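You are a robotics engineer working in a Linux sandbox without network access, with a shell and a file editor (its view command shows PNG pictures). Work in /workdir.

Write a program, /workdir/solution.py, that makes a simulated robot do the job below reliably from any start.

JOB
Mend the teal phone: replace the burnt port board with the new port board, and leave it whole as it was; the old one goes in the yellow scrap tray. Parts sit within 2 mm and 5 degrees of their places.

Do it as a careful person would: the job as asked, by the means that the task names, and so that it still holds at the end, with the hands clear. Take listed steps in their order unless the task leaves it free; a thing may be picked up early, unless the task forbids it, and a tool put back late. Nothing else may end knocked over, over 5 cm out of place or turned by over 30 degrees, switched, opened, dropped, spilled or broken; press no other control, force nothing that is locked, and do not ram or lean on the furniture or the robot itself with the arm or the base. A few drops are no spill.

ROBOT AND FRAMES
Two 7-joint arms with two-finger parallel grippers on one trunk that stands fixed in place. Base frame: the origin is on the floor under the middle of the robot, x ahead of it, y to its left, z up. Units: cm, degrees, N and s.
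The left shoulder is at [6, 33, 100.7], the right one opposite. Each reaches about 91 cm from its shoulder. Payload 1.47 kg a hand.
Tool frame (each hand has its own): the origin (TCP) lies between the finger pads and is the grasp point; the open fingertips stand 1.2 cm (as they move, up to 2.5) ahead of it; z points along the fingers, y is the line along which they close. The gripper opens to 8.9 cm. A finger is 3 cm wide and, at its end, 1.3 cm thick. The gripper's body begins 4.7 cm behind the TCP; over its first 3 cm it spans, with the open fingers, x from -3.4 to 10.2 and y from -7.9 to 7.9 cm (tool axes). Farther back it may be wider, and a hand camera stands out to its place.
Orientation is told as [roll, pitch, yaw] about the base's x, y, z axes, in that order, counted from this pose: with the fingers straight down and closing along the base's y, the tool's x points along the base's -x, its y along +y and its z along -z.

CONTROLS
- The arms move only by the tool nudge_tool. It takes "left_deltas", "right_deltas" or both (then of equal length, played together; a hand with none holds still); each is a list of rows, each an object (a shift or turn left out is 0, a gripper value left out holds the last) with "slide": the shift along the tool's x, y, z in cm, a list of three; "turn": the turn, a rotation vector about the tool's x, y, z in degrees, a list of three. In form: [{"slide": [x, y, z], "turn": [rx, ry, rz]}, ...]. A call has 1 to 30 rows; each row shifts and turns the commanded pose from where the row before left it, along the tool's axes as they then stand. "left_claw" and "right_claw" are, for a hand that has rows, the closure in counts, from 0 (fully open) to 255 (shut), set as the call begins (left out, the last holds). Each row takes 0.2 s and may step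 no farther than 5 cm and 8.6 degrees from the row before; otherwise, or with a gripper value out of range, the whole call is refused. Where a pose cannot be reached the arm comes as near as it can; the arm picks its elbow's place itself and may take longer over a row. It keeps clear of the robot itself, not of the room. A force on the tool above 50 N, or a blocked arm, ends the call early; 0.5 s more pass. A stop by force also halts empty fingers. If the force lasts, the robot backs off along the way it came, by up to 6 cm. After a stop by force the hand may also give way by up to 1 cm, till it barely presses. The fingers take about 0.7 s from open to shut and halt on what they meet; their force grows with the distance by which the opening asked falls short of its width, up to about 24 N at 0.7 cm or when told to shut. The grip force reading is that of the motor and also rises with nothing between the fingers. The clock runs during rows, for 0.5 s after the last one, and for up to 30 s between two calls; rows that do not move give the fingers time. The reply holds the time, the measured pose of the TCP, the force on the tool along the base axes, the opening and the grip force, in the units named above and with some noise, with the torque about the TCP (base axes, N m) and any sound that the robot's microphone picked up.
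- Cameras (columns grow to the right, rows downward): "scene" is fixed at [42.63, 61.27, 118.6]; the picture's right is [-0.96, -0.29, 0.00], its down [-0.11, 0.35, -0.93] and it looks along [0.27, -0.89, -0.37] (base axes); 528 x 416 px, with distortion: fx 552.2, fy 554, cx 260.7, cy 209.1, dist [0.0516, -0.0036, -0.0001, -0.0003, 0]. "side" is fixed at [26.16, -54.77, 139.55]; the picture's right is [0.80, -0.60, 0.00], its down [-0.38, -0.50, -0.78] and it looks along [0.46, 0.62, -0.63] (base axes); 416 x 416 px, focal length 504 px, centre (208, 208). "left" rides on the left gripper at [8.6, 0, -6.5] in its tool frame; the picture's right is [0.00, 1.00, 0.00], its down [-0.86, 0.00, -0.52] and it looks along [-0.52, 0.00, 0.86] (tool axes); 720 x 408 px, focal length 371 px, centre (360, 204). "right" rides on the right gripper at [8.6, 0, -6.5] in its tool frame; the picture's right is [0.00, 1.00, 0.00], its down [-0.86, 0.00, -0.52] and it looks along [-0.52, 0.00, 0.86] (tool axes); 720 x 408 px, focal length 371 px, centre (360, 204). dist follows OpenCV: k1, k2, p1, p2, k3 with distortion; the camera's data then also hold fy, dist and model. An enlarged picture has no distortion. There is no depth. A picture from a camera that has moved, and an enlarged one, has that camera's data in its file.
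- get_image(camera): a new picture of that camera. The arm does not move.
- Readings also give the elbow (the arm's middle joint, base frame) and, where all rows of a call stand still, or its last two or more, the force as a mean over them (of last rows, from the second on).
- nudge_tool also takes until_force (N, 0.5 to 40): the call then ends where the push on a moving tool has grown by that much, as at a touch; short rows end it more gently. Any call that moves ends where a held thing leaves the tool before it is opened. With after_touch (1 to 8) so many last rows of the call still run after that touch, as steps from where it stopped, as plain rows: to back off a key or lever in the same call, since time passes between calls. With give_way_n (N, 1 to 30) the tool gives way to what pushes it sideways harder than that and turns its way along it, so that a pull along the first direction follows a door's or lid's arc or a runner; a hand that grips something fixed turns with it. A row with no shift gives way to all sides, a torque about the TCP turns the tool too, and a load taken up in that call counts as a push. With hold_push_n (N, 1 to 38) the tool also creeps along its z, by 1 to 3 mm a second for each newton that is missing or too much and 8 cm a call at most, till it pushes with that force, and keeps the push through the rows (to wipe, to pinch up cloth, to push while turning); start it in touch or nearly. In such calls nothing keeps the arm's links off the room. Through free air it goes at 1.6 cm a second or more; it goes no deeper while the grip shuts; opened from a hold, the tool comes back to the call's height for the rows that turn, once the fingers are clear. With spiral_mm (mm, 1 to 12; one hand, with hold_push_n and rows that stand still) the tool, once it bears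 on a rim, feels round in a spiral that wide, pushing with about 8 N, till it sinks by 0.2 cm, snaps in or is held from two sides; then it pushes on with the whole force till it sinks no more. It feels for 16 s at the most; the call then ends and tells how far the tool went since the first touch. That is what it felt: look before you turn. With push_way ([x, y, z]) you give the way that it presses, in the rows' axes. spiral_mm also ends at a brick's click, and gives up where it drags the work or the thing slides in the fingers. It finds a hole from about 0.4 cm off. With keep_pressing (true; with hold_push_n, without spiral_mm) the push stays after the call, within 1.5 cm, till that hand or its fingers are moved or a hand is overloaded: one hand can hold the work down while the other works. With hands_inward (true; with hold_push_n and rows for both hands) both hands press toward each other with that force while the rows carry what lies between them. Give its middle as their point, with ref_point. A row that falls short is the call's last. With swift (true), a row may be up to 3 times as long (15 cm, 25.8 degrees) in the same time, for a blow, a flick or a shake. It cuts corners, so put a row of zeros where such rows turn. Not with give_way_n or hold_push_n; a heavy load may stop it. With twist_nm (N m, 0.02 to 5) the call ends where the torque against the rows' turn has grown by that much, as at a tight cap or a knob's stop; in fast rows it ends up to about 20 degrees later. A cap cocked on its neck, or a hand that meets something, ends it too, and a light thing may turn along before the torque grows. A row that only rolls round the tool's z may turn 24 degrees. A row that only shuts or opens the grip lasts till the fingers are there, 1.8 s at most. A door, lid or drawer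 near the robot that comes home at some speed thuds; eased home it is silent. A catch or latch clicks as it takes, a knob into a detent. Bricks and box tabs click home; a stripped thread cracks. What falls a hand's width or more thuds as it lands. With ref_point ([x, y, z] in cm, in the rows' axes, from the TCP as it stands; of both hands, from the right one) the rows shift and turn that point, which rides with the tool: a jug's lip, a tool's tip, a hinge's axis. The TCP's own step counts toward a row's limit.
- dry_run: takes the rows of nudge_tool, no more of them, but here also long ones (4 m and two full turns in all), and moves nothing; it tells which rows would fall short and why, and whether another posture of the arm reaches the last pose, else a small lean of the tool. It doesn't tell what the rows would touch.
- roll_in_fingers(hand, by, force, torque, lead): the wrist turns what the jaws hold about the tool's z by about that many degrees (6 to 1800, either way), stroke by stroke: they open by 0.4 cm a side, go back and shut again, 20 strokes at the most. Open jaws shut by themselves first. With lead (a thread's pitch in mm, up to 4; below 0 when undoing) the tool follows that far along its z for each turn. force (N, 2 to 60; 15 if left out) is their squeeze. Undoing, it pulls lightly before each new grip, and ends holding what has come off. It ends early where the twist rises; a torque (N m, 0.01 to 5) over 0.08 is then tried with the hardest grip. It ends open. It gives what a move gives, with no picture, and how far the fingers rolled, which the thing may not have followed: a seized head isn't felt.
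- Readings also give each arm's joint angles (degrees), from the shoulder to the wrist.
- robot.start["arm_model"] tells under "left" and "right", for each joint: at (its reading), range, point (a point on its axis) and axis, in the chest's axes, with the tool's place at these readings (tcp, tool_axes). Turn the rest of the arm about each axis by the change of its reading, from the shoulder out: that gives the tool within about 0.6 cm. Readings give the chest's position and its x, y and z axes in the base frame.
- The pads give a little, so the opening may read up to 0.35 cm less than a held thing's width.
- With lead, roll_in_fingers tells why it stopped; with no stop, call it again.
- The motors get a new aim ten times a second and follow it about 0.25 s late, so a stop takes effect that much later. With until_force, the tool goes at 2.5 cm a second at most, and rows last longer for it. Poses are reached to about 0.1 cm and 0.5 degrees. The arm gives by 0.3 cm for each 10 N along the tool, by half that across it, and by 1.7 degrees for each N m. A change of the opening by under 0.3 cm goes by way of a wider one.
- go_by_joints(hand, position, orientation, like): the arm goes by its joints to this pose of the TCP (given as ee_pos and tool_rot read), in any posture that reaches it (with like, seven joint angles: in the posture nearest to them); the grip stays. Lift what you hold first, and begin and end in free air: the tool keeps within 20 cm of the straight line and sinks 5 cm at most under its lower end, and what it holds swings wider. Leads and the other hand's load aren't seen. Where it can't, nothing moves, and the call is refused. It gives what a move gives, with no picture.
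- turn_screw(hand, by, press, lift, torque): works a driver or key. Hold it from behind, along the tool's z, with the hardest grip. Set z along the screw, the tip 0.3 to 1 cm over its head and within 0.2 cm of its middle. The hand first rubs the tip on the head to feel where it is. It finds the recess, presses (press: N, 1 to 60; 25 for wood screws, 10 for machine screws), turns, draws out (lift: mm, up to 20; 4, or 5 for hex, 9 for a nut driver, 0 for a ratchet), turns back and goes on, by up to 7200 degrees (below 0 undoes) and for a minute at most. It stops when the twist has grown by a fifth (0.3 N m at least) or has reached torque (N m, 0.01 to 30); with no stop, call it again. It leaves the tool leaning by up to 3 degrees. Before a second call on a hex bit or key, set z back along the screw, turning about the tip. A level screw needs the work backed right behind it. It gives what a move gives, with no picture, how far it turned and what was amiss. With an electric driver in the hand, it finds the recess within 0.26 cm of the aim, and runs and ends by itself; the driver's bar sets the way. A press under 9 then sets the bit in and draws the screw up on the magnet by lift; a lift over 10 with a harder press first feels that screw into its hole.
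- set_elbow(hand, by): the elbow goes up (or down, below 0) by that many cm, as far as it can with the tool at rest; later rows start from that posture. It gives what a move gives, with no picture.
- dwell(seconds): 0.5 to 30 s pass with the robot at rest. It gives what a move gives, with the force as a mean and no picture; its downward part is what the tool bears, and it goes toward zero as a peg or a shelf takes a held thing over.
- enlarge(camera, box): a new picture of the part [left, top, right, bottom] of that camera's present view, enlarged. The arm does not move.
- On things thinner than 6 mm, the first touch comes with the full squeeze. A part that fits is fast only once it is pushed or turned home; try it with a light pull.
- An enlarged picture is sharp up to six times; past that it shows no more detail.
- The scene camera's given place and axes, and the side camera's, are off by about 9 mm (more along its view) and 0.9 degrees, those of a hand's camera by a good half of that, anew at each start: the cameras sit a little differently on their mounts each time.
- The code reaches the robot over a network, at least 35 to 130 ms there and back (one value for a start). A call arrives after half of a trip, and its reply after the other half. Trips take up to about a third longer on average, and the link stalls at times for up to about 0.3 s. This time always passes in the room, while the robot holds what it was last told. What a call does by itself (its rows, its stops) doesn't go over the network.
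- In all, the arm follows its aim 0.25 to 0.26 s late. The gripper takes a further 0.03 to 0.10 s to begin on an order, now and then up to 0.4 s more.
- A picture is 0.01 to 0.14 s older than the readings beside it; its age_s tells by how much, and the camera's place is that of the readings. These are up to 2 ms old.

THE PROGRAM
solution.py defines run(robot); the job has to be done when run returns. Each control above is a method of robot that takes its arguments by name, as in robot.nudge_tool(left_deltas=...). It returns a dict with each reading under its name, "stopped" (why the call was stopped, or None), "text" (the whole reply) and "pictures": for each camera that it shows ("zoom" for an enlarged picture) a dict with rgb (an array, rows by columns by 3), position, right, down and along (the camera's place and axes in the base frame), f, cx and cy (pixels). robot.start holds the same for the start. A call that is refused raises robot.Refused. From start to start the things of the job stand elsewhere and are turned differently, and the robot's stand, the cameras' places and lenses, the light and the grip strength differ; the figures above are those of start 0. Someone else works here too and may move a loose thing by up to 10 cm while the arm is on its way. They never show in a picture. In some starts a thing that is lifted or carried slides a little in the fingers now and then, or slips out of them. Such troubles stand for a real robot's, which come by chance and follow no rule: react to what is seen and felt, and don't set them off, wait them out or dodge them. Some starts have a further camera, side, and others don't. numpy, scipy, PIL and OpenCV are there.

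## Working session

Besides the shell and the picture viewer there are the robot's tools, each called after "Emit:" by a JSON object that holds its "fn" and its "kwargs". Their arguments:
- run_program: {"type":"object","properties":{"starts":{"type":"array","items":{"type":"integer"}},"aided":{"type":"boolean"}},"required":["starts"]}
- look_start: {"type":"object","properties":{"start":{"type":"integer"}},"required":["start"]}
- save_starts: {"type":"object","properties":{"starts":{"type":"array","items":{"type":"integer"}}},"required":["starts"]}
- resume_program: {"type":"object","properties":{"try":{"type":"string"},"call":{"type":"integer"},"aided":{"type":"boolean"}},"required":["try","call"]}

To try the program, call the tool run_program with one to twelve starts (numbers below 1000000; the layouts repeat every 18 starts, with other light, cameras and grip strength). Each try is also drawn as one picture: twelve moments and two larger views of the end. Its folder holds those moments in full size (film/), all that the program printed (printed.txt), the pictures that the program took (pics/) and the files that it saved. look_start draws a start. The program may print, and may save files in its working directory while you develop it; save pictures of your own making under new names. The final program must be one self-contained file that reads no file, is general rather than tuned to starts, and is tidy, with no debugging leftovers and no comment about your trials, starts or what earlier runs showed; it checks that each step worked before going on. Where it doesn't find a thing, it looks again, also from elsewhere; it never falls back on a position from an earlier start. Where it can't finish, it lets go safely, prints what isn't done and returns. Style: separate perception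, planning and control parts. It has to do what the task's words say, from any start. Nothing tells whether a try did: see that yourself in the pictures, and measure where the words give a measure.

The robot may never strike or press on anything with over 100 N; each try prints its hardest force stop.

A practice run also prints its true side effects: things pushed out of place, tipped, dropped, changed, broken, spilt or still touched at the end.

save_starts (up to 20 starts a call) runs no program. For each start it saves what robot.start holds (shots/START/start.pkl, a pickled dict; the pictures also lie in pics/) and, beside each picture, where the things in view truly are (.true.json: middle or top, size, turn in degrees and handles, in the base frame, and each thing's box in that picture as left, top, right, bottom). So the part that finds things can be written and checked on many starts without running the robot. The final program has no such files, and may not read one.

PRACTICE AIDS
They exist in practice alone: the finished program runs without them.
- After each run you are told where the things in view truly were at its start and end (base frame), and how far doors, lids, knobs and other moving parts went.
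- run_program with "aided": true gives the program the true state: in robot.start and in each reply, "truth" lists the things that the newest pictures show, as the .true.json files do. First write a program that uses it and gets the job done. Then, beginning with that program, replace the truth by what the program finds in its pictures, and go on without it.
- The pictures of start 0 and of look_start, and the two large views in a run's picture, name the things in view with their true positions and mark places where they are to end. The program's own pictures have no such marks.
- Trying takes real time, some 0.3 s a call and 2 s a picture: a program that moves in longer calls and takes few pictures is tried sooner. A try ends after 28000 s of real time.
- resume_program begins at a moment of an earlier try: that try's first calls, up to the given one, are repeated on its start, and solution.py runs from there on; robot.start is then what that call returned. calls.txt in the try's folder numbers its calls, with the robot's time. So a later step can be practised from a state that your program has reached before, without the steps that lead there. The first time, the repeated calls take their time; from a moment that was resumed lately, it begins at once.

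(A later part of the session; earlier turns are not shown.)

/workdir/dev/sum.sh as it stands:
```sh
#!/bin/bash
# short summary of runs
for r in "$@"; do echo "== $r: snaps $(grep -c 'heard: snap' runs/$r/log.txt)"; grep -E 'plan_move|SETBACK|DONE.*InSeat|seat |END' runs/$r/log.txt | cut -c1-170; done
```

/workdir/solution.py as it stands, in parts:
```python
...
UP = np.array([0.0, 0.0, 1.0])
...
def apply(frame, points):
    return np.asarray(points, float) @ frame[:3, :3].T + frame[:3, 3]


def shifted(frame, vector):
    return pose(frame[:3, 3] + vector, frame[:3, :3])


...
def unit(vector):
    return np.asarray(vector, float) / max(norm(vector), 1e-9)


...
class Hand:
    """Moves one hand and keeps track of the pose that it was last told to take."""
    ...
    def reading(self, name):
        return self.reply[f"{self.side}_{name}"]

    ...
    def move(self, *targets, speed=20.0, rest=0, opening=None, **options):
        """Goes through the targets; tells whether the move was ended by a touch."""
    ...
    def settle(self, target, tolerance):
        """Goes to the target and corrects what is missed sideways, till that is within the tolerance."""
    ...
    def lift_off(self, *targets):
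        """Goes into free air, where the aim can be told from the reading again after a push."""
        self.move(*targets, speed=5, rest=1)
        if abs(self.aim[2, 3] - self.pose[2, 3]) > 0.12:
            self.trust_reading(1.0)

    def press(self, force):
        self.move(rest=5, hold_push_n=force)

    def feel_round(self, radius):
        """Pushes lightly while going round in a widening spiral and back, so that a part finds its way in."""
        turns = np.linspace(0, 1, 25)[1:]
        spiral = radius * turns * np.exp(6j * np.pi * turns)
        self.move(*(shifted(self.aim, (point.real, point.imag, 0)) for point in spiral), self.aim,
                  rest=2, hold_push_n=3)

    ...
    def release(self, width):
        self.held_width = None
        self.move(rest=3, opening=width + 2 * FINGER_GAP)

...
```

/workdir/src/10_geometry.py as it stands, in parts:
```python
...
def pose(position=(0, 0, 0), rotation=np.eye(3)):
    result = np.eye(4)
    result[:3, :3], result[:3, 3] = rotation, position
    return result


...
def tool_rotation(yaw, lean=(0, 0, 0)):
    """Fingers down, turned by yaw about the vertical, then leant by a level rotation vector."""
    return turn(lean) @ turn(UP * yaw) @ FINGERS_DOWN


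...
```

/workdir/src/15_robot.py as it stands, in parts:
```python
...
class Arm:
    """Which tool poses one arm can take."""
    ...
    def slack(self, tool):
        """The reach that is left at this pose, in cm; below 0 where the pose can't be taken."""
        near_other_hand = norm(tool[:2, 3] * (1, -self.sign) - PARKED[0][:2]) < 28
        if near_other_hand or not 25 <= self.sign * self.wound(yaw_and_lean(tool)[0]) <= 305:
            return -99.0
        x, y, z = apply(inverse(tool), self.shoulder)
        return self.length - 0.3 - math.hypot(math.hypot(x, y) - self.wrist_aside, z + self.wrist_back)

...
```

```bash
cd /workdir && awk '$1>145 && $1<212' runs/031_start13/log.txt | grep -vE '\. r [0-9]+ .* w 8.8[67] 0.[0-9] $' | cut -c1-220; grep -B3 'SETBACK' runs/031_start13/log.txt | head -8| cut -c1-200; dev/sum.sh 031_start6 031_start11 031_start2 | grep -v plan_move; awk '$1>295 && $1<345' runs/031_start6/log.txt | cut -c1-200
```

```text
 146.5 c81 p23     . l 11 [75.15, 29.38, 88.38] [-0.2, -7.9, -60.1] F [0.3, -0.1, -0.1] w 8.88 0.1 
 146.5 c82 p24 identify frame q0.89 [76.02 28.09 74.18] y-89.9 t0.0 eye [-0.156, -0.292, -0.075, 0.126, 0.22, 0.318] TRUE [76.0, 28.1, 74.5] y-90 t0 (0.1s)
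 146.5 c82 p24 advance DONE frame Aside  (0.2s)
 147.8 c83 p24     . l 2 [73.0, 29.47, 94.9] [-0.2, -7.9, -60.1] F [-0.1, 0.0, -0.3] w 8.88 0.0 
 152.9 c84 p24     . l 0 [34.01, 42.0, 103.0] [0.1, -0.2, 89.9] F [0.0, -0.7, -0.6] w 8.88 0.1 
 152.9 c84 p24 go_to left (34, 42, 103, 90) (0.0s)
 155.4 c85 p24 go_to right (52, 20, 100, 90) (0.0s)
 159.2 c87 p25 identify battery q0.88 [63.63 -5.14 73.12] y-89.8 t2.8 eye [0.0, 0.0, 0.0, 0.0, 0.0, 0.0] TRUE [64.1, -5.0, 74.5] y-90 t0 (0.0s)
 184.2 c103 p33 calibrate_eye battery n9 q0.99 [64.07 -5.07 74.22] y-90.0 t0.0 eye [-0.139, -0.277, -1.093, 0.022, 0.136, 0.42] TRUE [64.1, -5.0, 74.5] y-90 t0 (2.0s)
 192.6 c109 p36 identify scrap tray q0.94 [80.48 -7.97 74.18] y89.9 t0.0 eye [-0.139, -0.277, -1.093, 0.022, 0.136, 0.42] TRUE [80.5, -8.0, 75.1] y-90 t0 (0.1s)
 192.6 c109 p36 plan_move burnt board InTray InTray right w1.6 cost 37 tool [67.75 15.99 79.3 ] yaw -180 lean [  0. -35.] -> [80.48 -7.97 74.58] y-90.1 t0.0 (0.8s)
 194.9 c110 p36     . r 14 [72.95, 1.22, 86.46] [2.5, 15.3, 159.2] F [-0.7, 0.5, -1.9] w 2.56 0.1 
 194.9 c110 p36 SETBACK in advance the right hand fell short
 196.0 c111 p36     . r 2 [72.78, 1.15, 87.65] [2.4, 15.4, 159.1] F [-0.4, -0.4, 0.3] w 2.56 0.1 
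 197.2 c112 p36     . r 2 [70.99, 1.07, 92.02] [2.4, 15.4, 159.1] F [0.4, -0.4, 0.4] w 2.56 0.1 
 200.5 c113 p36     . r 0 [51.95, -20.01, 100.02] [0.2, -0.1, -90.1] F [0.0, -0.1, 1.5] w 2.56 0.0 
 200.5 c113 p36 go_to right (52, 20, 100, 90) (0.0s)
 203.6 c114 p36     . r 12 [66.27, 10.65, 84.68] [-0.2, 22.0, -105.0] F [0.1, 0.4, 0.1] w 8.88 0.1 
 205.0 c116 p37     . r 3 [66.28, 10.65, 84.68] [-0.2, 22.0, -105.0] F [0.1, 1.1, -0.5] w 8.88 0.1 
 207.4 c118 p38     . r 8 [64.95, 13.16, 85.41] [-0.3, 11.9, -134.9] F [0.3, -0.1, -0.6] w 8.88 0.1 
 207.4 c119 p39 identify burnt board q0.81 [67.99 15.98 76.38] y-90.1 t0.0 eye [-0.139, -0.277, -1.093, 0.022, 0.136, 0.42] TRUE [68.0, 16.0, 76.6] y-90 t0 (0.2s)
 207.4 c119 p39 plan_move burnt board InTray InTray right w1.6 cost 37 tool [67.74 15.98 79.33] yaw -180 lean [ -0. -35.] -> [80.48 -7.97 74.58] y-90.1 t0.0 (0.5s)
 209.5 c120 p39     . r 14 [65.51, 13.78, 84.89] [-1.9, 8.6, -146.9] F [-0.4, -0.2, -0.3] w 2.65 0.1 
 209.5 c120 p39 SETBACK in advance the right hand fell short
 210.7 c121 p39     . r 2 [65.42, 13.76, 85.8] [-1.9, 8.7, -146.8] F [-0.4, 0.3, 0.1] w 2.65 0.1 
 211.8 c122 p39     . r 2 [63.64, 13.95, 91.9] [-1.8, 8.7, -146.8] F [-0.1, 0.5, -0.4] w 2.65 0.1 
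 192.6 c109 p36 identify scrap tray q0.94 [80.48 -7.97 74.18] y89.9 t0.0 eye [-0.139, -0.277, -1.093, 0.022, 0.136, 0.42] TRUE [80.5, -8.0, 75.1] y-90 t0 (0.1s)
 192.6 c109 p36 plan_move burnt board InTray InTray right w1.6 cost 37 tool [67.75 15.99 79.3 ] yaw -180 lean [  0. -35.] -> [80.48 -7.97 74.58] y-90.1 t0.0 (0.8s)
 194.9 c110 p36     . r 14 [72.95, 1.22, 86.46] [2.5, 15.3, 159.2] F [-0.7, 0.5, -1.9] w 2.56 0.1 
 194.9 c110 p36 SETBACK in advance the right hand fell short
--
 207.4 c119 p39 identify burnt board q0.81 [67.99 15.98 76.38] y-90.1 t0.0 eye [-0.139, -0.277, -1.093, 0.022, 0.136, 0.42] TRUE [68.0, 16.0, 76.6] y-90 t0 (0.2s)
 207.4 c119 p39 plan_move burnt board InTray InTray right w1.6 cost 37 tool [67.74 15.98 79.33] yaw -180 lean [ -0. -35.] -> [80.48 -7.97 74.58] y-90.1 t0.0 (0.5s)
 209.5 c120 p39     . r 14 [65.51, 13.78, 84.89] [-1.9, 8.6, -146.9] F [-0.4, -0.2, -0.3] w 2.65 0.1 
== 031_start6: snaps 3
 260.6 c147 p45 seat new board clicked False miss [0.09 0.03 0.01] (0.0s)
 270.8 c155 p48 advance DONE new board InSeat [-0.02  0.03  0.02  0.    0.   -0.08] (0.2s)
 291.2 c167 p49 seat frame clicked True miss [ 0.04 -0.06  0.02] (0.0s)
 303.9 c175 p52 advance DONE frame InSeat [ 0.02 -0.    0.   -0.    0.    0.29] (0.3s)
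 316.3 c182 p53 SETBACK in advance the part slipped out of the fingers
 355.2 c207 p59 seat battery clicked True miss [0.07 0.02 0.08] (0.0s)
 368.0 c215 p62 advance DONE battery InSeat [ 0.    0.05  0.1  -0.    0.    0.11] (0.2s)
 402.9 c236 p66 seat cover clicked True miss [0.05 0.03 0.01] (0.0s)
 415.1 c244 p69 advance DONE cover InSeat [-0.01  0.    0.07  0.   -0.    0.11] (0.2s)
 442.7 c261 p75 END real 507 cpu 25
== 031_start11: snaps 3
 252.0 c152 p47 seat new board clicked False miss [0.05 0.02 0.02] (0.0s)
 263.2 c160 p50 advance DONE new board InSeat [-0.02  0.02 -0.02  0.    0.   -0.07] (0.3s)
 296.7 c181 p54 seat frame clicked True miss [-0.01 -0.03 -0.08] (0.0s)
 308.0 c189 p57 advance DONE frame InSeat [ 0.01 -0.01 -0.   -0.   -0.   -0.19] (0.3s)
 324.6 c201 p58 seat battery clicked True miss [ 0.02 -0.   -0.  ] (0.0s)
 335.9 c209 p61 advance DONE battery InSeat [-0.   -0.01  0.   -0.    0.    0.45] (0.2s)
 353.3 c221 p62 seat cover clicked True miss [ 0.04 -0.11 -0.02] (0.0s)
 365.0 c229 p65 advance DONE cover InSeat [-0.01  0.01 -0.01 -0.   -0.   -0.06] (0.2s)
 386.5 c243 p71 END real 478 cpu 19
== 031_start2: snaps 3
 214.0 c127 p35 seat new board clicked False miss [ 0.04 -0.02 -0.01] (0.0s)
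 225.0 c135 p38 advance DONE new board InSeat [-0.01  0.03  0.01 -0.   -0.    0.11] (0.2s)
 241.9 c146 p39 seat frame clicked True miss [ 0.   -0.06 -0.01] (0.0s)
 253.5 c154 p42 advance DONE frame InSeat [ 0.   -0.01  0.    0.    0.   -0.04] (0.2s)
 275.1 c166 p43 seat battery clicked True miss [ 0.    0.01 -0.02] (0.0s)
 287.2 c174 p46 advance DONE battery InSeat [ 0.01  0.02  0.03  0.   -0.   -0.12] (0.2s)
 292.3 c176 p47 SETBACK in advance the cover is no longer where it was
 324.1 c194 p51 seat cover clicked True miss [-0.01  0.01  0.02] (0.0s)
 335.7 c202 p54 advance DONE cover InSeat [-0.01 -0.01 -0.02 -0.    0.    0.02] (0.2s)
 358.7 c216 p60 END real 444 cpu 17
 297.6 c170 p49     . r 11 [66.44, 1.88, 90.46] [0.1, -8.3, -30.1] F [-0.7, 0.5, 0.5] w 8.9 0.1 
 301.0 c172 p50     . r 13 [67.95, -4.56, 89.55] [0.2, 22.1, -90.0] F [0.6, 0.0, 0.2] w 8.9 0.1 
 303.9 c174 p51     . r 10 [65.61, -1.28, 90.27] [0.0, 12.1, -135.0] F [-0.5, -0.4, 0.2] w 8.9 0.1 
 303.9 c175 p52 identify frame q0.89 [67.99  0.98 76.33] y-89.8 t0.0 eye [-0.205, -0.301, -0.285, 0.116, -0.33, 0.243] TRUE [68.0, 1.0, 76.7] y-90 t0 (0.2s)
 303.9 c175 p52 advance DONE frame InSeat [ 0.02 -0.    0.   -0.    0.    0.29] (0.3s)
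 303.9 c175 p52 plan_move battery InSeat InSeat right w4.4 cost 2 tool [60.92  0.88 76.64] yaw -180 lean [0. 0.] -> [67.99  1.41 76.48] y-90.0 t0.0 (0.8s)
 307.5 c176 p52     . r 9 [60.88, 0.88, 80.35] [0.1, 0.0, 179.8] F [0.0, -0.8, 0.6] w 5.4 0.0 
 307.5 c177 p53 fit battery q0.88 [-0.    0.02  0.06] (0.0s)
 310.5 c178 p53     . r 11 [60.95, 0.86, 77.21] [0.1, 0.0, 179.8] F [-0.4, 0.1, -1.0] w 5.4 0.1 
 311.6 c179 p53     . r 2 [60.94, 0.9, 76.61] [0.1, 0.0, 179.8] F [0.5, 0.6, -0.6] w 5.4 0.1 
 313.0 c180 p53     . r 3 [60.94, 0.89, 76.63] [0.1, 0.0, 179.8] F [0.3, -0.5, 0.8] w 4.38 21.8 
 314.9 c181 p53     . r 6 [60.9, 0.86, 79.99] [0.1, 0.1, 179.8] F [-0.4, -0.1, -0.2] w 4.38 22.0 
 316.3 c182 p53     . r 12 [62.62, 0.93, 80.02] [0.2, 0.1, -159.2] F [0.3, -0.6, -0.7] w 3.55 0.2 stopped in row 4 (right hand): the held thing left the tool;
 316.3 c182 p53 SETBACK in advance the part slipped out of the fingers
 317.8 c183 p53     . r 4 [62.57, 0.98, 82.48] [0.2, 0.1, -159.3] F [-0.7, 0.1, 0.0] w 3.55 0.1 
 320.0 c184 p53     . r 8 [57.05, -3.04, 88.88] [-0.1, 22.0, -180.0] F [0.2, -0.6, 0.3] w 8.88 0.1 
 321.6 c186 p54     . r 4 [56.96, 4.98, 88.87] [0.0, 22.0, -180.0] F [0.5, 0.1, -0.3] w 8.88 0.1 
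 321.6 c187 p55 scan battery 1 0.59 [61.37  0.92 74.68] y180.0 t180.0 (1.7s)
 326.4 c188 p55     . r 11 [61.42, 0.93, 85.6] [0.1, -7.8, -134.9] F [0.2, -0.3, -0.1] w 8.88 0.1 
 329.4 c190 p56     . r 11 [55.8, 0.92, 84.25] [-0.2, 21.8, -179.9] F [0.2, 0.6, 0.4] w 8.88 0.0 
 332.4 c192 p57     . r 11 [61.36, 0.87, 85.65] [0.0, -7.9, 135.1] F [-0.9, 0.2, -0.9] w 8.88 0.1 
 332.4 c193 p58 identify battery q0.95 [61.47  1.05 74.18] y171.8 t0.0 eye [-0.205, -0.301, -0.285, 0.116, -0.33, 0.243] TRUE [61.5, 1.0, 74.5] y172 t0 (1.7s)
 332.4 c193 p58 plan_move battery InSeat InSeat right w4.4 cost 2 tool [61.47  1.05 76.62] yaw -188 lean [ 0. -0.] -> [67.99  1.41 76.48] y-90.0 t0.0 (0.5s)
 337.3 c194 p58     . r 8 [61.42, 1.02, 80.32] [0.0, 0.0, 171.8] F [-0.1, -0.3, -0.9] w 5.36 0.1 
 337.3 c195 p59 fit battery q0.77 [-0.02 -0.   -0.07] (0.0s)
 340.3 c196 p59     . r 11 [61.44, 1.1, 77.29] [0.0, 0.0, 171.8] F [0.2, 0.2, 0.1] w 5.36 0.1 
 341.4 c197 p59     . r 2 [61.46, 1.11, 76.68] [-0.1, 0.0, 171.8] F [-0.1, 0.2, 0.1] w 5.36 0.0 
 343.0 c198 p59     . r 3 [61.44, 1.1, 76.63] [0.0, 0.0, 171.8] F [0.6, 0.0, 0.1] w 4.39 22.0 
```

```bash
cd /workdir && awk '$1>343 && $1<360' runs/031_start6/log.txt | cut -c1-170; python3 - <<'E'
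exec(open('/workdir/dev/geo.py').read())
st=pickle.load(open('/workdir/shots/3/start.pkl','rb'));a=Arm(st,'left');print(vars(a))
for z in (76,80,84,88): print(z,[round(a.slack(pose((73,-5,z),tool_rotation(180,(0,-l,0)))),1) for l in (0,20,35)])
print(st['arm_model']['left']['range'])
E
```

```text
 345.0 c199 p59     . r 6 [61.48, 1.09, 79.99] [0.0, 0.0, 171.8] F [0.6, -0.1, 0.6] w 4.39 21.8 
 348.3 c200 p59     . r 13 [67.92, 1.35, 80.0] [0.1, -0.1, -90.3] F [-1.0, -0.6, 0.6] w 4.39 22.5 
 349.3 c201 p59     . r 2 [67.96, 1.36, 79.72] [0.1, -0.1, -90.4] F [0.4, -0.2, -0.1] w 4.39 21.9 
 350.2 c202 p59     . r 1 [67.93, 1.4, 79.33] [0.0, -0.1, -90.4] F [-0.1, -0.9, -0.4] w 4.39 22.0 
 351.1 c203 p59     . r 1 [67.93, 1.41, 79.35] [0.1, -0.1, -89.9] F [0.0, -0.2, -0.8] w 4.39 22.3 
 351.9 c204 p59     . r 1 [67.92, 1.41, 79.33] [0.1, -0.1, -89.9] F [0.2, 0.1, -0.3] w 4.39 22.0 
 352.7 c205 p59     . r 1 [68.02, 1.36, 79.33] [0.1, -0.1, -89.9] F [-0.3, 0.8, -0.6] w 4.39 22.3 
 353.6 c206 p59     . r 1 [68.04, 1.36, 79.06] [0.0, -0.2, -89.9] F [0.1, 0.7, -0.6] w 4.39 22.0 
 355.2 c207 p59     . r 5 [68.06, 1.39, 79.01] [0.0, 0.0, -89.9] F [-7.6, -4.0, 11.5] w 4.39 22.3  heard: snap
 355.2 c207 p59 press [68.06  1.39 79.01] F [-7.6, -4.0, 11.5] (0.0s)
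 355.2 c207 p59 seat battery clicked True miss [0.07 0.02 0.08] (0.0s)
 357.2 c208 p59     . r 3 [68.08, 1.39, 79.0] [0.0, 0.0, -89.9] F [0.4, -0.9, 0.1] w 5.44 0.0  heard: pop
 358.7 c209 p59     . r 4 [67.98, 1.36, 81.11] [0.0, 0.1, -89.9] F [0.6, 0.7, -0.9] w 5.44 0.0 
{'side': 'left', 'sign': 1, 'shoulder': array([  5.997,  33.002, 100.69 ]), 'length': 64.88058954255558, 'wrist_back': np.float64(24.680000000000003), 'wrist_aside': 7.59822408443447}
76 [-4.9, 1.9, 5.7]
80 [-5.0, 2.0, 6.1]
84 [-5.3, 1.9, 6.2]
88 [-5.9, 1.5, 6.1]
[[-175.0, 175.0], [-116.0, 118.0], [-175.0, 175.0], [-3.0, 181.0], [-175.0, 175.0], [-95.0, 178.0], [-175.0, 175.0]]
```

```bash
cd /workdir && for r in runs/029_start4 runs/030_start3 runs/030_start10 runs/031_start{6,11,2}; do echo $r; grep heard $r/log.txt | sed -E 's/ +\. / /; s/stopped.*heard/heard/' | awk '{printf "%s %s | ", $1,$NF}'; echo; done; awk '$1>345 && $1<357' runs/031_start11/log.txt | cut -c1-150; grep -n 'c20[78]' runs/031_start6/calls.txt; sed -n 207,209p runs/031_start6/calls.txt | cut -c1-300
```

```text
runs/029_start4
56.6 pop | 89.4 pop | 121.6 pop | 233.3 snap | 264.6 snap | 298.2 snap | 
runs/030_start3
57.3 pop | 91.8 pop | 124.6 pop | 240.8 snap | 272.1 snap | 308.3 snap | 
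runs/030_start10
57.9 pop | 92.3 pop | 126.4 pop | 369.3 snap | 400.9 snap | 432.9 snap | 
runs/031_start6
60.5 pop | 95.7 pop | 128.9 pop | 291.2 snap | 355.2 snap | 357.2 pop | 402.9 snap | 
runs/031_start11
54.6 pop | 87.3 pop | 119.0 pop | 296.7 snap | 324.6 snap | 353.3 snap | 
runs/031_start2
56.9 pop | 89.9 pop | 123.3 pop | 241.9 snap | 275.1 snap | 324.1 snap | 
 346.3 c215 p62     . l 7 [66.98, -0.98, 80.2] [-0.3, 0.2, 89.9] F [-0.5, 0.9, 0.0] w 5.81 18.5 
 348.2 c216 p62     . l 7 [57.92, 11.02, 80.13] [-0.3, 0.1, 89.9] F [-0.3, -0.1, 0.1] w 5.81 19.4 
 349.1 c217 p62     . l 2 [57.94, 11.04, 79.86] [-0.3, 0.1, 89.9] F [-0.5, 0.2, -0.2] w 5.81 18.4 
 350.1 c218 p62     . l 2 [57.88, 11.12, 79.44] [-0.3, 0.1, 89.9] F [-0.4, -0.1, 0.5] w 5.81 19.2 
 350.8 c219 p62     . l 1 [58.03, 11.06, 79.43] [-0.3, 0.1, 89.9] F [-1.3, 0.1, -0.4] w 5.81 19.1 
 351.8 c220 p62     . l 2 [58.02, 11.01, 78.94] [-0.3, 0.2, 89.9] F [-0.7, -0.9, -0.2] w 5.81 19.0 
 353.3 c221 p62     . l 5 [58.0, 10.97, 78.75] [-0.5, 0.2, 89.9] F [-5.7, 1.4, 12.2] w 5.81 19.2  heard: snap
 353.3 c221 p62 press [58.   10.97 78.75] F [-5.7, 1.4, 12.2] (0.0s)
 353.3 c221 p62 seat cover clicked True miss [ 0.04 -0.11 -0.02] (0.0s)
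 355.5 c222 p62     . l 3 [57.99, 10.97, 78.75] [-0.5, 0.1, 89.9] F [-0.5, -0.5, 0.5] w 6.84 0.1 
207 355.2 s nudge_tool
208 357.2 s nudge_tool
209 358.7 s nudge_tool
```

```bash
cd /workdir && cat > dev/ex2.py <<'E'
import pickle
def run(robot):
    st=pickle.load(open('/workdir/shots/6/start.pkl','rb'));robot.start={**st,**robot.start,'pictures':st['pictures']}
    h=Hand(robot,'right');h.held_width=None
    base=pose((67.99,1.37,78.93),tool_rotation(-90))
    def tip(): return (apply(h.pose,(0,0,2.5))-apply(base,(0,0,2.5))).round(2)
    def snd(): return ''.join(l[6:] for l in h.reply['text'].splitlines() if l.startswith('heard'))
    inward=unit((h.arm.shoulder-base[:3,3])*(1,1,0))
    for name in 'ABC':
        for off in ((0,0),(.08,0),(-.08,0),(.14,0),(-.14,0),(0,.14),(0,-.14)):
            t=shifted(base,(*off,0))
            h.lift_off(shifted(t,UP*.9));h.aim=h.pose
            h.settle(shifted(t,UP*.4),.04);h.move(shifted(t,UP*.15),speed=1.5,until_force=3);a=tip();s=''
            if name=='B': h.feel_round(.27);s=f'felt {tip()}'+snd()
            if name=='C': h.move(shifted(h.aim,inward*.15),speed=.25,rest=3,hold_push_n=12)
            else: h.press(12)
            s+=f" -> {tip()} F {h.reading('wrist_force')}"+snd()
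            h.move(rest=2)
            print(name,off,'from',a,s,'| rest',h.reading('wrist_force'),snd())
E
cat src/*.py dev/ex2.py > solution.py
```

```text
(no output)
```

Emit:
{"fn": "resume_program", "kwargs": {"try": "031_start6", "call": 200}}

```text
start 6: the program ran to its end; ended at 524 s after 121 calls; force stops 0; side effects: pc battery is still touched; picture: runs/032_start6/film.png
truly, at the start (base frame, cm): new port board middle [61.0, -20.5, 75.6], turned 23.0 degrees; teal back cover middle [68.0, 1.0, 76.8], turned -90.0 degrees; scrap top [74.6, -12.2, 74.6], turned -158.0 degrees; board rest middle [61.0, -20.5, 74.8], turned -67.0 degrees; orange phone middle [64.0, -41.0, 74.6], turned -86.0 degrees; yellow scrap tray middle [74.6, -12.2, 75.1], turned -158.0 degrees; new phone screen middle [79.0, -42.0, 75.6], turned 90.0 degrees; screen rest middle [79.0, -42.0, 74.8], turned -90.0 degrees
truly, at the end (base frame, cm): new port board middle [68.0, 6.0, 76.6], turned -90.0 degrees; grey speaker frame middle [68.0, 1.0, 76.7], turned -90.0 degrees; orange phone battery middle [68.0, 1.4, 76.8], turned -90.0 degrees; teal back cover middle [68.0, 19.8, 74.6], turned -90.0 degrees; burnt port board middle [74.5, -12.3, 74.8], turned -69.0 degrees; scrap top [74.6, -12.2, 74.6], turned -158.0 degrees; yellow scrap tray middle [74.6, -12.2, 75.1], turned -158.0 degrees; board rest middle [61.0, -20.5, 74.8], turned -67.0 degrees; phone leaflet middle [99.9, 1.0, 87.3], turned -90.0 degrees; orange phone middle [64.0, -41.0, 74.6], turned -86.0 degrees; screen carton middle [100.0, -30.0, 77.0], turned -88.0 degrees; new phone screen middle [79.0, -42.0, 75.6], turned 90.0 degrees; screen rest middle [79.0, -42.0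, 74.8], turned -90.0 degrees
A (0, 0) from [-0.01  0.04  0.16]  -> [ 0.01 -0.02  0.09] F [-6.4, -6.1, 11.8] | rest [-5.8, -5.8, 11.7] 
A (0.08, 0) from [0.05 0.04 0.17]  -> [ 0.03 -0.02  0.08] F [-9.1, -6.0, 11.8] snap | rest [-9.2, -4.9, 10.2] 
A (-0.08, 0) from [ 0.02 -0.01  0.08]  -> [ 0.02 -0.01  0.08] F [-2.9, -4.2, 11.1] | rest [-3.4, -3.0, 11.5] 
A (0.14, 0) from [ 0.02 -0.01  0.08]  -> [ 0.02 -0.02  0.08] F [-7.7, -4.8, 12.3] | rest [-7.1, -4.8, 12.3] 
A (-0.14, 0) from [ 0.03 -0.04  0.1 ]  -> [ 0.04 -0.04  0.1 ] F [-6.8, -6.2, 12.1] | rest [-8.4, -7.2, 11.7] 
A (0, 0.14) from [ 0.03 -0.04  0.1 ]  -> [ 0.04 -0.04  0.1 ] F [-7.5, -5.7, 13.1] | rest [-8.5, -5.7, 11.7] 
A (0, -0.14) from [ 0.04 -0.1   0.18]  -> [ 0.01 -0.01  0.08] F [-5.0, -2.2, 12.0] snap | rest [-3.6, -2.3, 11.3] 
B (0, 0) from [ 0.01 -0.02  0.08] felt [ 0.01 -0.02  0.07] -> [ 0.01 -0.02  0.07] F [-5.1, -5.2, 12.3] | rest [-4.5, -5.5, 10.9] 
B (0.08, 0) from [ 0.01 -0.02  0.07] felt [ 0.01 -0.02  0.07] -> [ 0.01 -0.02  0.06] F [-6.0, -4.0, 12.2] | rest [-6.0, -3.9, 13.0] 
B (-0.08, 0) from [ 0.01 -0.01  0.06] felt [ 0.01 -0.01  0.06] -> [ 0.02 -0.01  0.06] F [-6.6, -5.4, 13.0] | rest [-7.2, -5.8, 12.5] 
B (0.14, 0) from [ 0.01 -0.01  0.06] felt [ 0.01 -0.02  0.06] -> [ 0.01 -0.02  0.05] F [-6.5, -6.3, 11.6] | rest [-7.0, -6.3, 12.3] 
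B (-0.14, 0) from [ 0.01 -0.02  0.05] felt [ 0.02 -0.01  0.05] -> [ 0.02 -0.02  0.05] F [-4.4, -5.8, 12.1] | rest [-4.8, -5.2, 12.7] 
B (0, 0.14) from [ 0.02 -0.01  0.05] felt [ 0.01 -0.01  0.04] -> [ 0.02 -0.01  0.04] F [-7.0, -6.3, 12.8] | rest [-7.0, -6.8, 12.9] 
B (0, -0.14) from [-0.04 -0.04  0.12] felt [ 0.01 -0.02  0.03] snap -> [ 0.01 -0.02  0.03] F [-4.3, -0.9, 11.3] | rest [-4.0, -0.1, 11.2] 
C (0, 0) from [-0.02  0.    0.19]  -> [ 0.02 -0.02  0.02] F [-3.9, -4.1, 11.2] snap | rest [-2.8, -3.6, 11.8] 
C (0.08, 0) from [ 0.03 -0.03  0.02]  -> [ 0.03 -0.03  0.02] F [-8.6, -4.0, 12.4] | rest [-7.5, -4.4, 12.3] 
C (-0.08, 0) from [ 0.02 -0.03  0.03]  -> [ 0.02 -0.03  0.03] F [-3.5, -2.9, 10.7] | rest [-2.7, -3.6, 10.9] 
C (0.14, 0) from [ 0.02 -0.03  0.03]  -> [ 0.02 -0.03  0.02] F [-2.4, -4.1, 11.2] | rest [-2.5, -3.8, 10.3] 
C (-0.14, 0) from [-0.08  0.04  0.1 ]  -> [ 0.01 -0.02  0.01] F [-1.8, -2.0, 11.8] snap | rest [-3.0, -4.2, 12.1] 
C (0, 0.14) from [ 0.   -0.02 -0.01]  -> [ 0.01 -0.02 -0.01] F [-2.7, -4.4, 12.2] | rest [-2.7, -4.7, 10.9] 
C (0, -0.14) from [ 0.02 -0.    0.05]  -> [-0.   -0.01 -0.01] F [-2.0, -1.4, 11.2] snap | rest [-1.3, 0.4, 10.0]
```

```bash
cd /workdir && cat > dev/ex2.py <<'E'
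import pickle
def run(robot):
    st=pickle.load(open('/workdir/shots/6/start.pkl','rb'));robot.start={**st,**robot.start,'pictures':st['pictures']}
    h=Hand(robot,'right');h.held_width=None
    base=pose((67.99,1.39,78.93),tool_rotation(-90))
    def tip(): return (apply(h.pose,(0,0,2.5))-apply(base,(0,0,2.5))).round(2)
    def snd(): return ''.join(l[6:] for l in h.reply['text'].splitlines() if l.startswith('heard'))
    inward=unit((h.arm.shoulder-base[:3,3])*(1,1,0))
    for off in ((0,0),(.08,0),(-.08,0),(.14,0),(-.14,0),(0,.14),(0,-.14)):
        for name in 'ABC':
            t=shifted(base,(*off,0))
            h.lift_off(shifted(t,UP*2));s0=snd();h.aim=h.pose
            h.settle(shifted(t,UP*.4),.04);h.move(shifted(t,UP*.15),speed=1.5,until_force=3);a=tip();s=''
            if name=='B': h.feel_round(.27);s=f'felt {tip()}'+snd()
            if name=='C': h.move(shifted(h.aim,inward*.2),speed=.33,rest=3,hold_push_n=12)
            else: h.press(12)
            s+=f" -> {tip()} F {h.reading('wrist_force')}"+snd()
            h.release(4.4)
            print(s0,name,off,'from',a,s,'| open',snd())
            h.lift_off(shifted(base,UP*.5));h.aim=h.pose;h.settle(base,.05);h.move(rest=3,opening=3.6)
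            if h.opening<4: print('lost');return
E
cat src/*.py dev/ex2.py > solution.py
```

```text
(no output)
```

Emit:
{"fn": "resume_program", "kwargs": {"try": "031_start6", "call": 200}}

```text
start 6: the program crashed; ended at 382 s after 24 calls; force stops 0; side effects: none; picture: runs/033_start6/film.png
truly, at the start (base frame, cm): new port board middle [61.0, -20.5, 75.6], turned 23.0 degrees; teal back cover middle [68.0, 1.0, 76.8], turned -90.0 degrees; scrap top [74.6, -12.2, 74.6], turned -158.0 degrees; board rest middle [61.0, -20.5, 74.8], turned -67.0 degrees; orange phone middle [64.0, -41.0, 74.6], turned -86.0 degrees; yellow scrap tray middle [74.6, -12.2, 75.1], turned -158.0 degrees; new phone screen middle [79.0, -42.0, 75.6], turned 90.0 degrees; screen rest middle [79.0, -42.0, 74.8], turned -90.0 degrees
truly, at the end (base frame, cm): new port board middle [68.0, 6.0, 76.6], turned -90.0 degrees; grey speaker frame middle [68.0, 1.0, 76.7], turned -90.0 degrees; orange phone battery middle [68.0, 1.4, 76.9], turned -91.0 degrees; teal back cover middle [68.0, 19.8, 74.6], turned -90.0 degrees; burnt port board middle [74.5, -12.3, 74.8], turned -69.0 degrees; scrap top [74.6, -12.2, 74.6], turned -158.0 degrees; yellow scrap tray middle [74.6, -12.2, 75.1], turned -158.0 degrees; board rest middle [61.0, -20.5, 74.8], turned -67.0 degrees; phone leaflet middle [99.9, 1.0, 87.3], turned -90.0 degrees
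 A (0, 0) from [-0.03 -0.01  0.21]  -> [ 0.01 -0.04  0.09] F [-5.6, -5.4, 12.6] snap | open 
 pop B (0, 0) from [ 0.05 -0.01  0.14] felt [-0.01  0.02  0.02] snap -> [-0.01  0.02  0.02] F [-6.0, -3.1, 12.4] | open 
Traceback (most recent call last):
  File "solution.py", line 1408, in run
    h.settle(shifted(t,UP*.4),.04);h.move(shifted(t,UP*.15),speed=1.5,until_force=3);a=tip();s=''
    ~~~~~~~~^^^^^^^^^^^^^^^^^^^^^^
  File "solution.py", line 1010, in settle
    if self.move(target, speed=1.5, until_force=4):
       ~~~~~~~~~^^^^^^^^^^^^^^^^^^^^^^^^^^^^^^^^^^
  File "solution.py", line 961, in move
    return any(self.play(path[first:first + 31], options) for first in range(0, len(path) - 1, 30))
  File "solution.py", line 961, in <genexpr>
    return any(self.play(path[first:first + 31], options) for first in range(0, len(path) - 1, 30))
               ~~~~~~~~~^^^^^^^^^^^^^^^^^^^^^^^^^^^^^^^^^
  File "solution.py", line 979, in play
    raise Setback("the part slipped out of the fingers")
<run_path>.Setback: the part slipped out of the fingers
```

```bash
cd /workdir && awk '$1>258 && $1<275' runs/030_start3/log.txt | cut -c1-150; sed -i "s#shots/6/#shots/3/#; s/Hand(robot,'right')/Hand(robot,'left')/; s/(67.99,1.39,78.93)/(68.0,6.41,78.97)/" dev/ex2.py; cat src/*.py dev/ex2.py > solution.py
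```

```text
 259.3 c157 p43     . l 11 [60.88, 5.86, 77.35] [-0.1, -0.1, 180.0] F [-0.2, -0.7, 0.2] w 5.39 0.1 
 260.3 c158 p43     . l 2 [60.89, 5.88, 76.66] [-0.1, -0.1, 180.0] F [0.9, 0.3, -1.3] w 5.39 0.0 
 261.7 c159 p43     . l 3 [60.88, 5.88, 76.66] [-0.2, -0.2, 180.0] F [0.0, 0.2, 0.0] w 4.37 27.3 
 263.4 c160 p43     . l 6 [60.85, 5.88, 80.09] [-0.1, -0.1, 180.0] F [0.7, 0.1, -0.5] w 4.37 27.9 
 266.4 c161 p43     . l 12 [67.99, 6.27, 80.14] [0.1, 0.1, -90.3] F [0.1, -0.8, 0.3] w 4.37 27.2 
 267.4 c162 p43     . l 2 [67.91, 6.28, 79.77] [0.1, 0.1, -90.4] F [0.4, 0.0, -1.0] w 4.37 27.4 
 268.2 c163 p43     . l 1 [67.93, 6.29, 79.49] [0.1, 0.1, -90.4] F [-0.2, -0.1, -1.0] w 4.37 27.2 
 268.9 c164 p43     . l 1 [67.95, 6.31, 79.35] [0.1, 0.1, -89.9] F [0.2, 0.5, -0.4] w 4.37 27.7 
 269.7 c165 p43     . l 1 [68.02, 6.36, 79.34] [0.1, 0.1, -89.9] F [-0.2, 0.0, -1.0] w 4.37 27.3 
 270.5 c166 p43     . l 1 [67.99, 6.35, 79.08] [0.1, 0.1, -89.9] F [-0.1, 0.4, 0.3] w 4.37 27.5 
 272.1 c167 p43     . l 5 [68.0, 6.35, 78.96] [-0.1, -0.1, -89.9] F [-7.1, 3.2, 13.2] w 4.37 27.5  heard: snap
 272.1 c167 p43 press [68.    6.35 78.96] F [-7.1, 3.2, 13.2] (0.0s)
 272.1 c167 p43 seat battery clicked True miss [ 0.   -0.04  0.  ] (0.0s)
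 274.3 c168 p43     . l 3 [68.0, 6.36, 78.96] [-0.1, -0.2, -89.9] F [-0.2, 0.7, 0.4] w 5.25 0.2 
```

Emit:
{"fn": "resume_program", "kwargs": {"try": "030_start3", "call": 162}}

```text
start 3: the program ran to its end; ended at 629 s after 274 calls; force stops 0; side effects: pc battery is still touched; picture: runs/034_start3/film.png
truly, at the start (base frame, cm): new port board middle [63.6, -13.1, 75.6], turned -7.0 degrees; teal back cover middle [68.0, 6.0, 76.8], turned -90.0 degrees; scrap top [73.5, -8.8, 74.6], turned -148.0 degrees; board rest middle [63.6, -13.1, 74.8], turned -97.0 degrees; orange phone middle [64.0, -36.0, 74.6], turned -86.0 degrees; yellow scrap tray middle [73.5, -8.8, 75.1], turned -148.0 degrees
truly, at the end (base frame, cm): new port board middle [68.0, 11.0, 76.6], turned -90.0 degrees; grey speaker frame middle [68.0, 6.0, 76.7], turned -90.0 degrees; orange phone battery middle [68.0, 6.4, 76.8], turned -90.0 degrees; teal back cover middle [68.2, 25.2, 74.6], turned -90.0 degrees; scrap top [73.5, -8.8, 74.6], turned -148.0 degrees; yellow scrap tray middle [73.5, -8.8, 75.1], turned -148.0 degrees; board rest middle [63.6, -13.1, 74.8], turned -97.0 degrees; phone leaflet middle [99.5, 7.8, 87.3], turned -91.0 degrees; orange phone middle [64.0, -36.0, 74.6], turned -86.0 degrees; screen press middle [67.5, -56.0, 76.5], turned -90.0 degrees; screen carton middle [100.0, -25.0, 77.0], turned -88.0 degrees; new phone screen middle [79.0, -37.0, 75.6], turned 90.0 degrees
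 A (0, 0) from [-0.04  0.04  0.51]  -> [ 0.14 -0.01  0.42] F [-4.2, 1.7, 12.8] | open 
 B (0, 0) from [0.03 0.   0.28] felt [ 0.01  0.01 -0.09] snap -> [ 0.01  0.01 -0.1 ] F [-7.3, 2.6, 12.8] | open 
 C (0, 0) from [0.   0.01 0.09]  -> [ 0.01 -0.01  0.05] F [-4.6, 2.5, 11.4] | open 
 pop A (0.08, 0) from [ 0.07 -0.02  0.14]  -> [ 0.08 -0.02  0.12] F [-7.3, 3.4, 12.1] | open  snap
 pop B (0.08, 0) from [ 0.08 -0.04  0.14] felt [-0.01 -0.04  0.  ] snap -> [-0.01 -0.04  0.  ] F [-9.4, 1.6, 12.2] | open 
 pop C (0.08, 0) from [ 0.06 -0.05  0.22]  -> [ 0.01 -0.04  0.06] F [-2.3, 1.6, 10.4] snap | open 
 pop A (-0.08, 0) from [-0.09 -0.02  0.13]  -> [-0.   -0.08  0.  ] F [-7.2, 1.8, 14.4] snap | open 
 pop B (-0.08, 0) from [-0.12  0.04  0.22] felt [-0.01  0.03  0.04] snap -> [-0.01  0.03  0.04] F [-3.1, 3.2, 12.4] | open 
 C (-0.08, 0) from [-0.12  0.03  0.18]  -> [ 0.    0.02 -0.03] F [-0.1, -0.4, 12.7] snap | open 
 A (0.14, 0) from [ 0.01 -0.04 -0.04]  -> [ 0.   -0.05 -0.05] F [-10.4, 0.7, 11.6] | open 
 pop B (0.14, 0) from [0.08 0.05 0.1 ] felt [ 0.06  0.04 -0.07] -> [ 0.06  0.05 -0.08] F [-11.2, 3.3, 12.5] | open 
 C (0.14, 0) from [0.15 0.04 0.34]  -> [ 0.02 -0.07 -0.11] F [-4.2, -0.4, 10.7] snap | open 
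 pop A (-0.14, 0) from [-0.1  -0.03  0.16]  -> [ 0.01 -0.07 -0.03] F [-4.1, 2.1, 11.8] snap | open 
 pop B (-0.14, 0) from [-0.1   0.02  0.17] felt [-0.01 -0.    0.  ] snap -> [ 0.   -0.01  0.  ] F [-2.8, 1.5, 12.1] | open 
 C (-0.14, 0) from [-0.06  0.01  0.2 ]  -> [0.   0.01 0.  ] F [-2.3, 1.1, 11.9] snap | open 
 pop A (0, 0.14) from [-0.03  0.13  0.45]  -> [-0.02 -0.01 -0.02] F [-5.9, -0.5, 12.6] snap | open 
 pop B (0, 0.14) from [-0.03  0.08  0.14] felt [ 0.01  0.09 -0.03] -> [ 0.    0.08 -0.04] F [-6.4, 0.4, 12.4] | open 
 pop C (0, 0.14) from [0.03 0.18 0.6 ]  -> [0.05 0.19 0.56] F [-1.0, 0.2, 11.3] | open 
 A (0, -0.14) from [ 0.01 -0.18  0.15]  -> [ 0.07 -0.2  -0.12] F [-4.9, 3.2, 11.6] | open 
 B (0, -0.14) from [-0.01 -0.06  0.09] felt [-0.01  0.01 -0.07] snap -> [-0.01  0.01 -0.07] F [-7.7, 4.8, 11.9] | open 
 pop C (0, -0.14) from [-0.02 -0.08  0.07]  -> [ 0.01 -0.05  0.01] F [-3.5, 2.4, 12.0] | open
```

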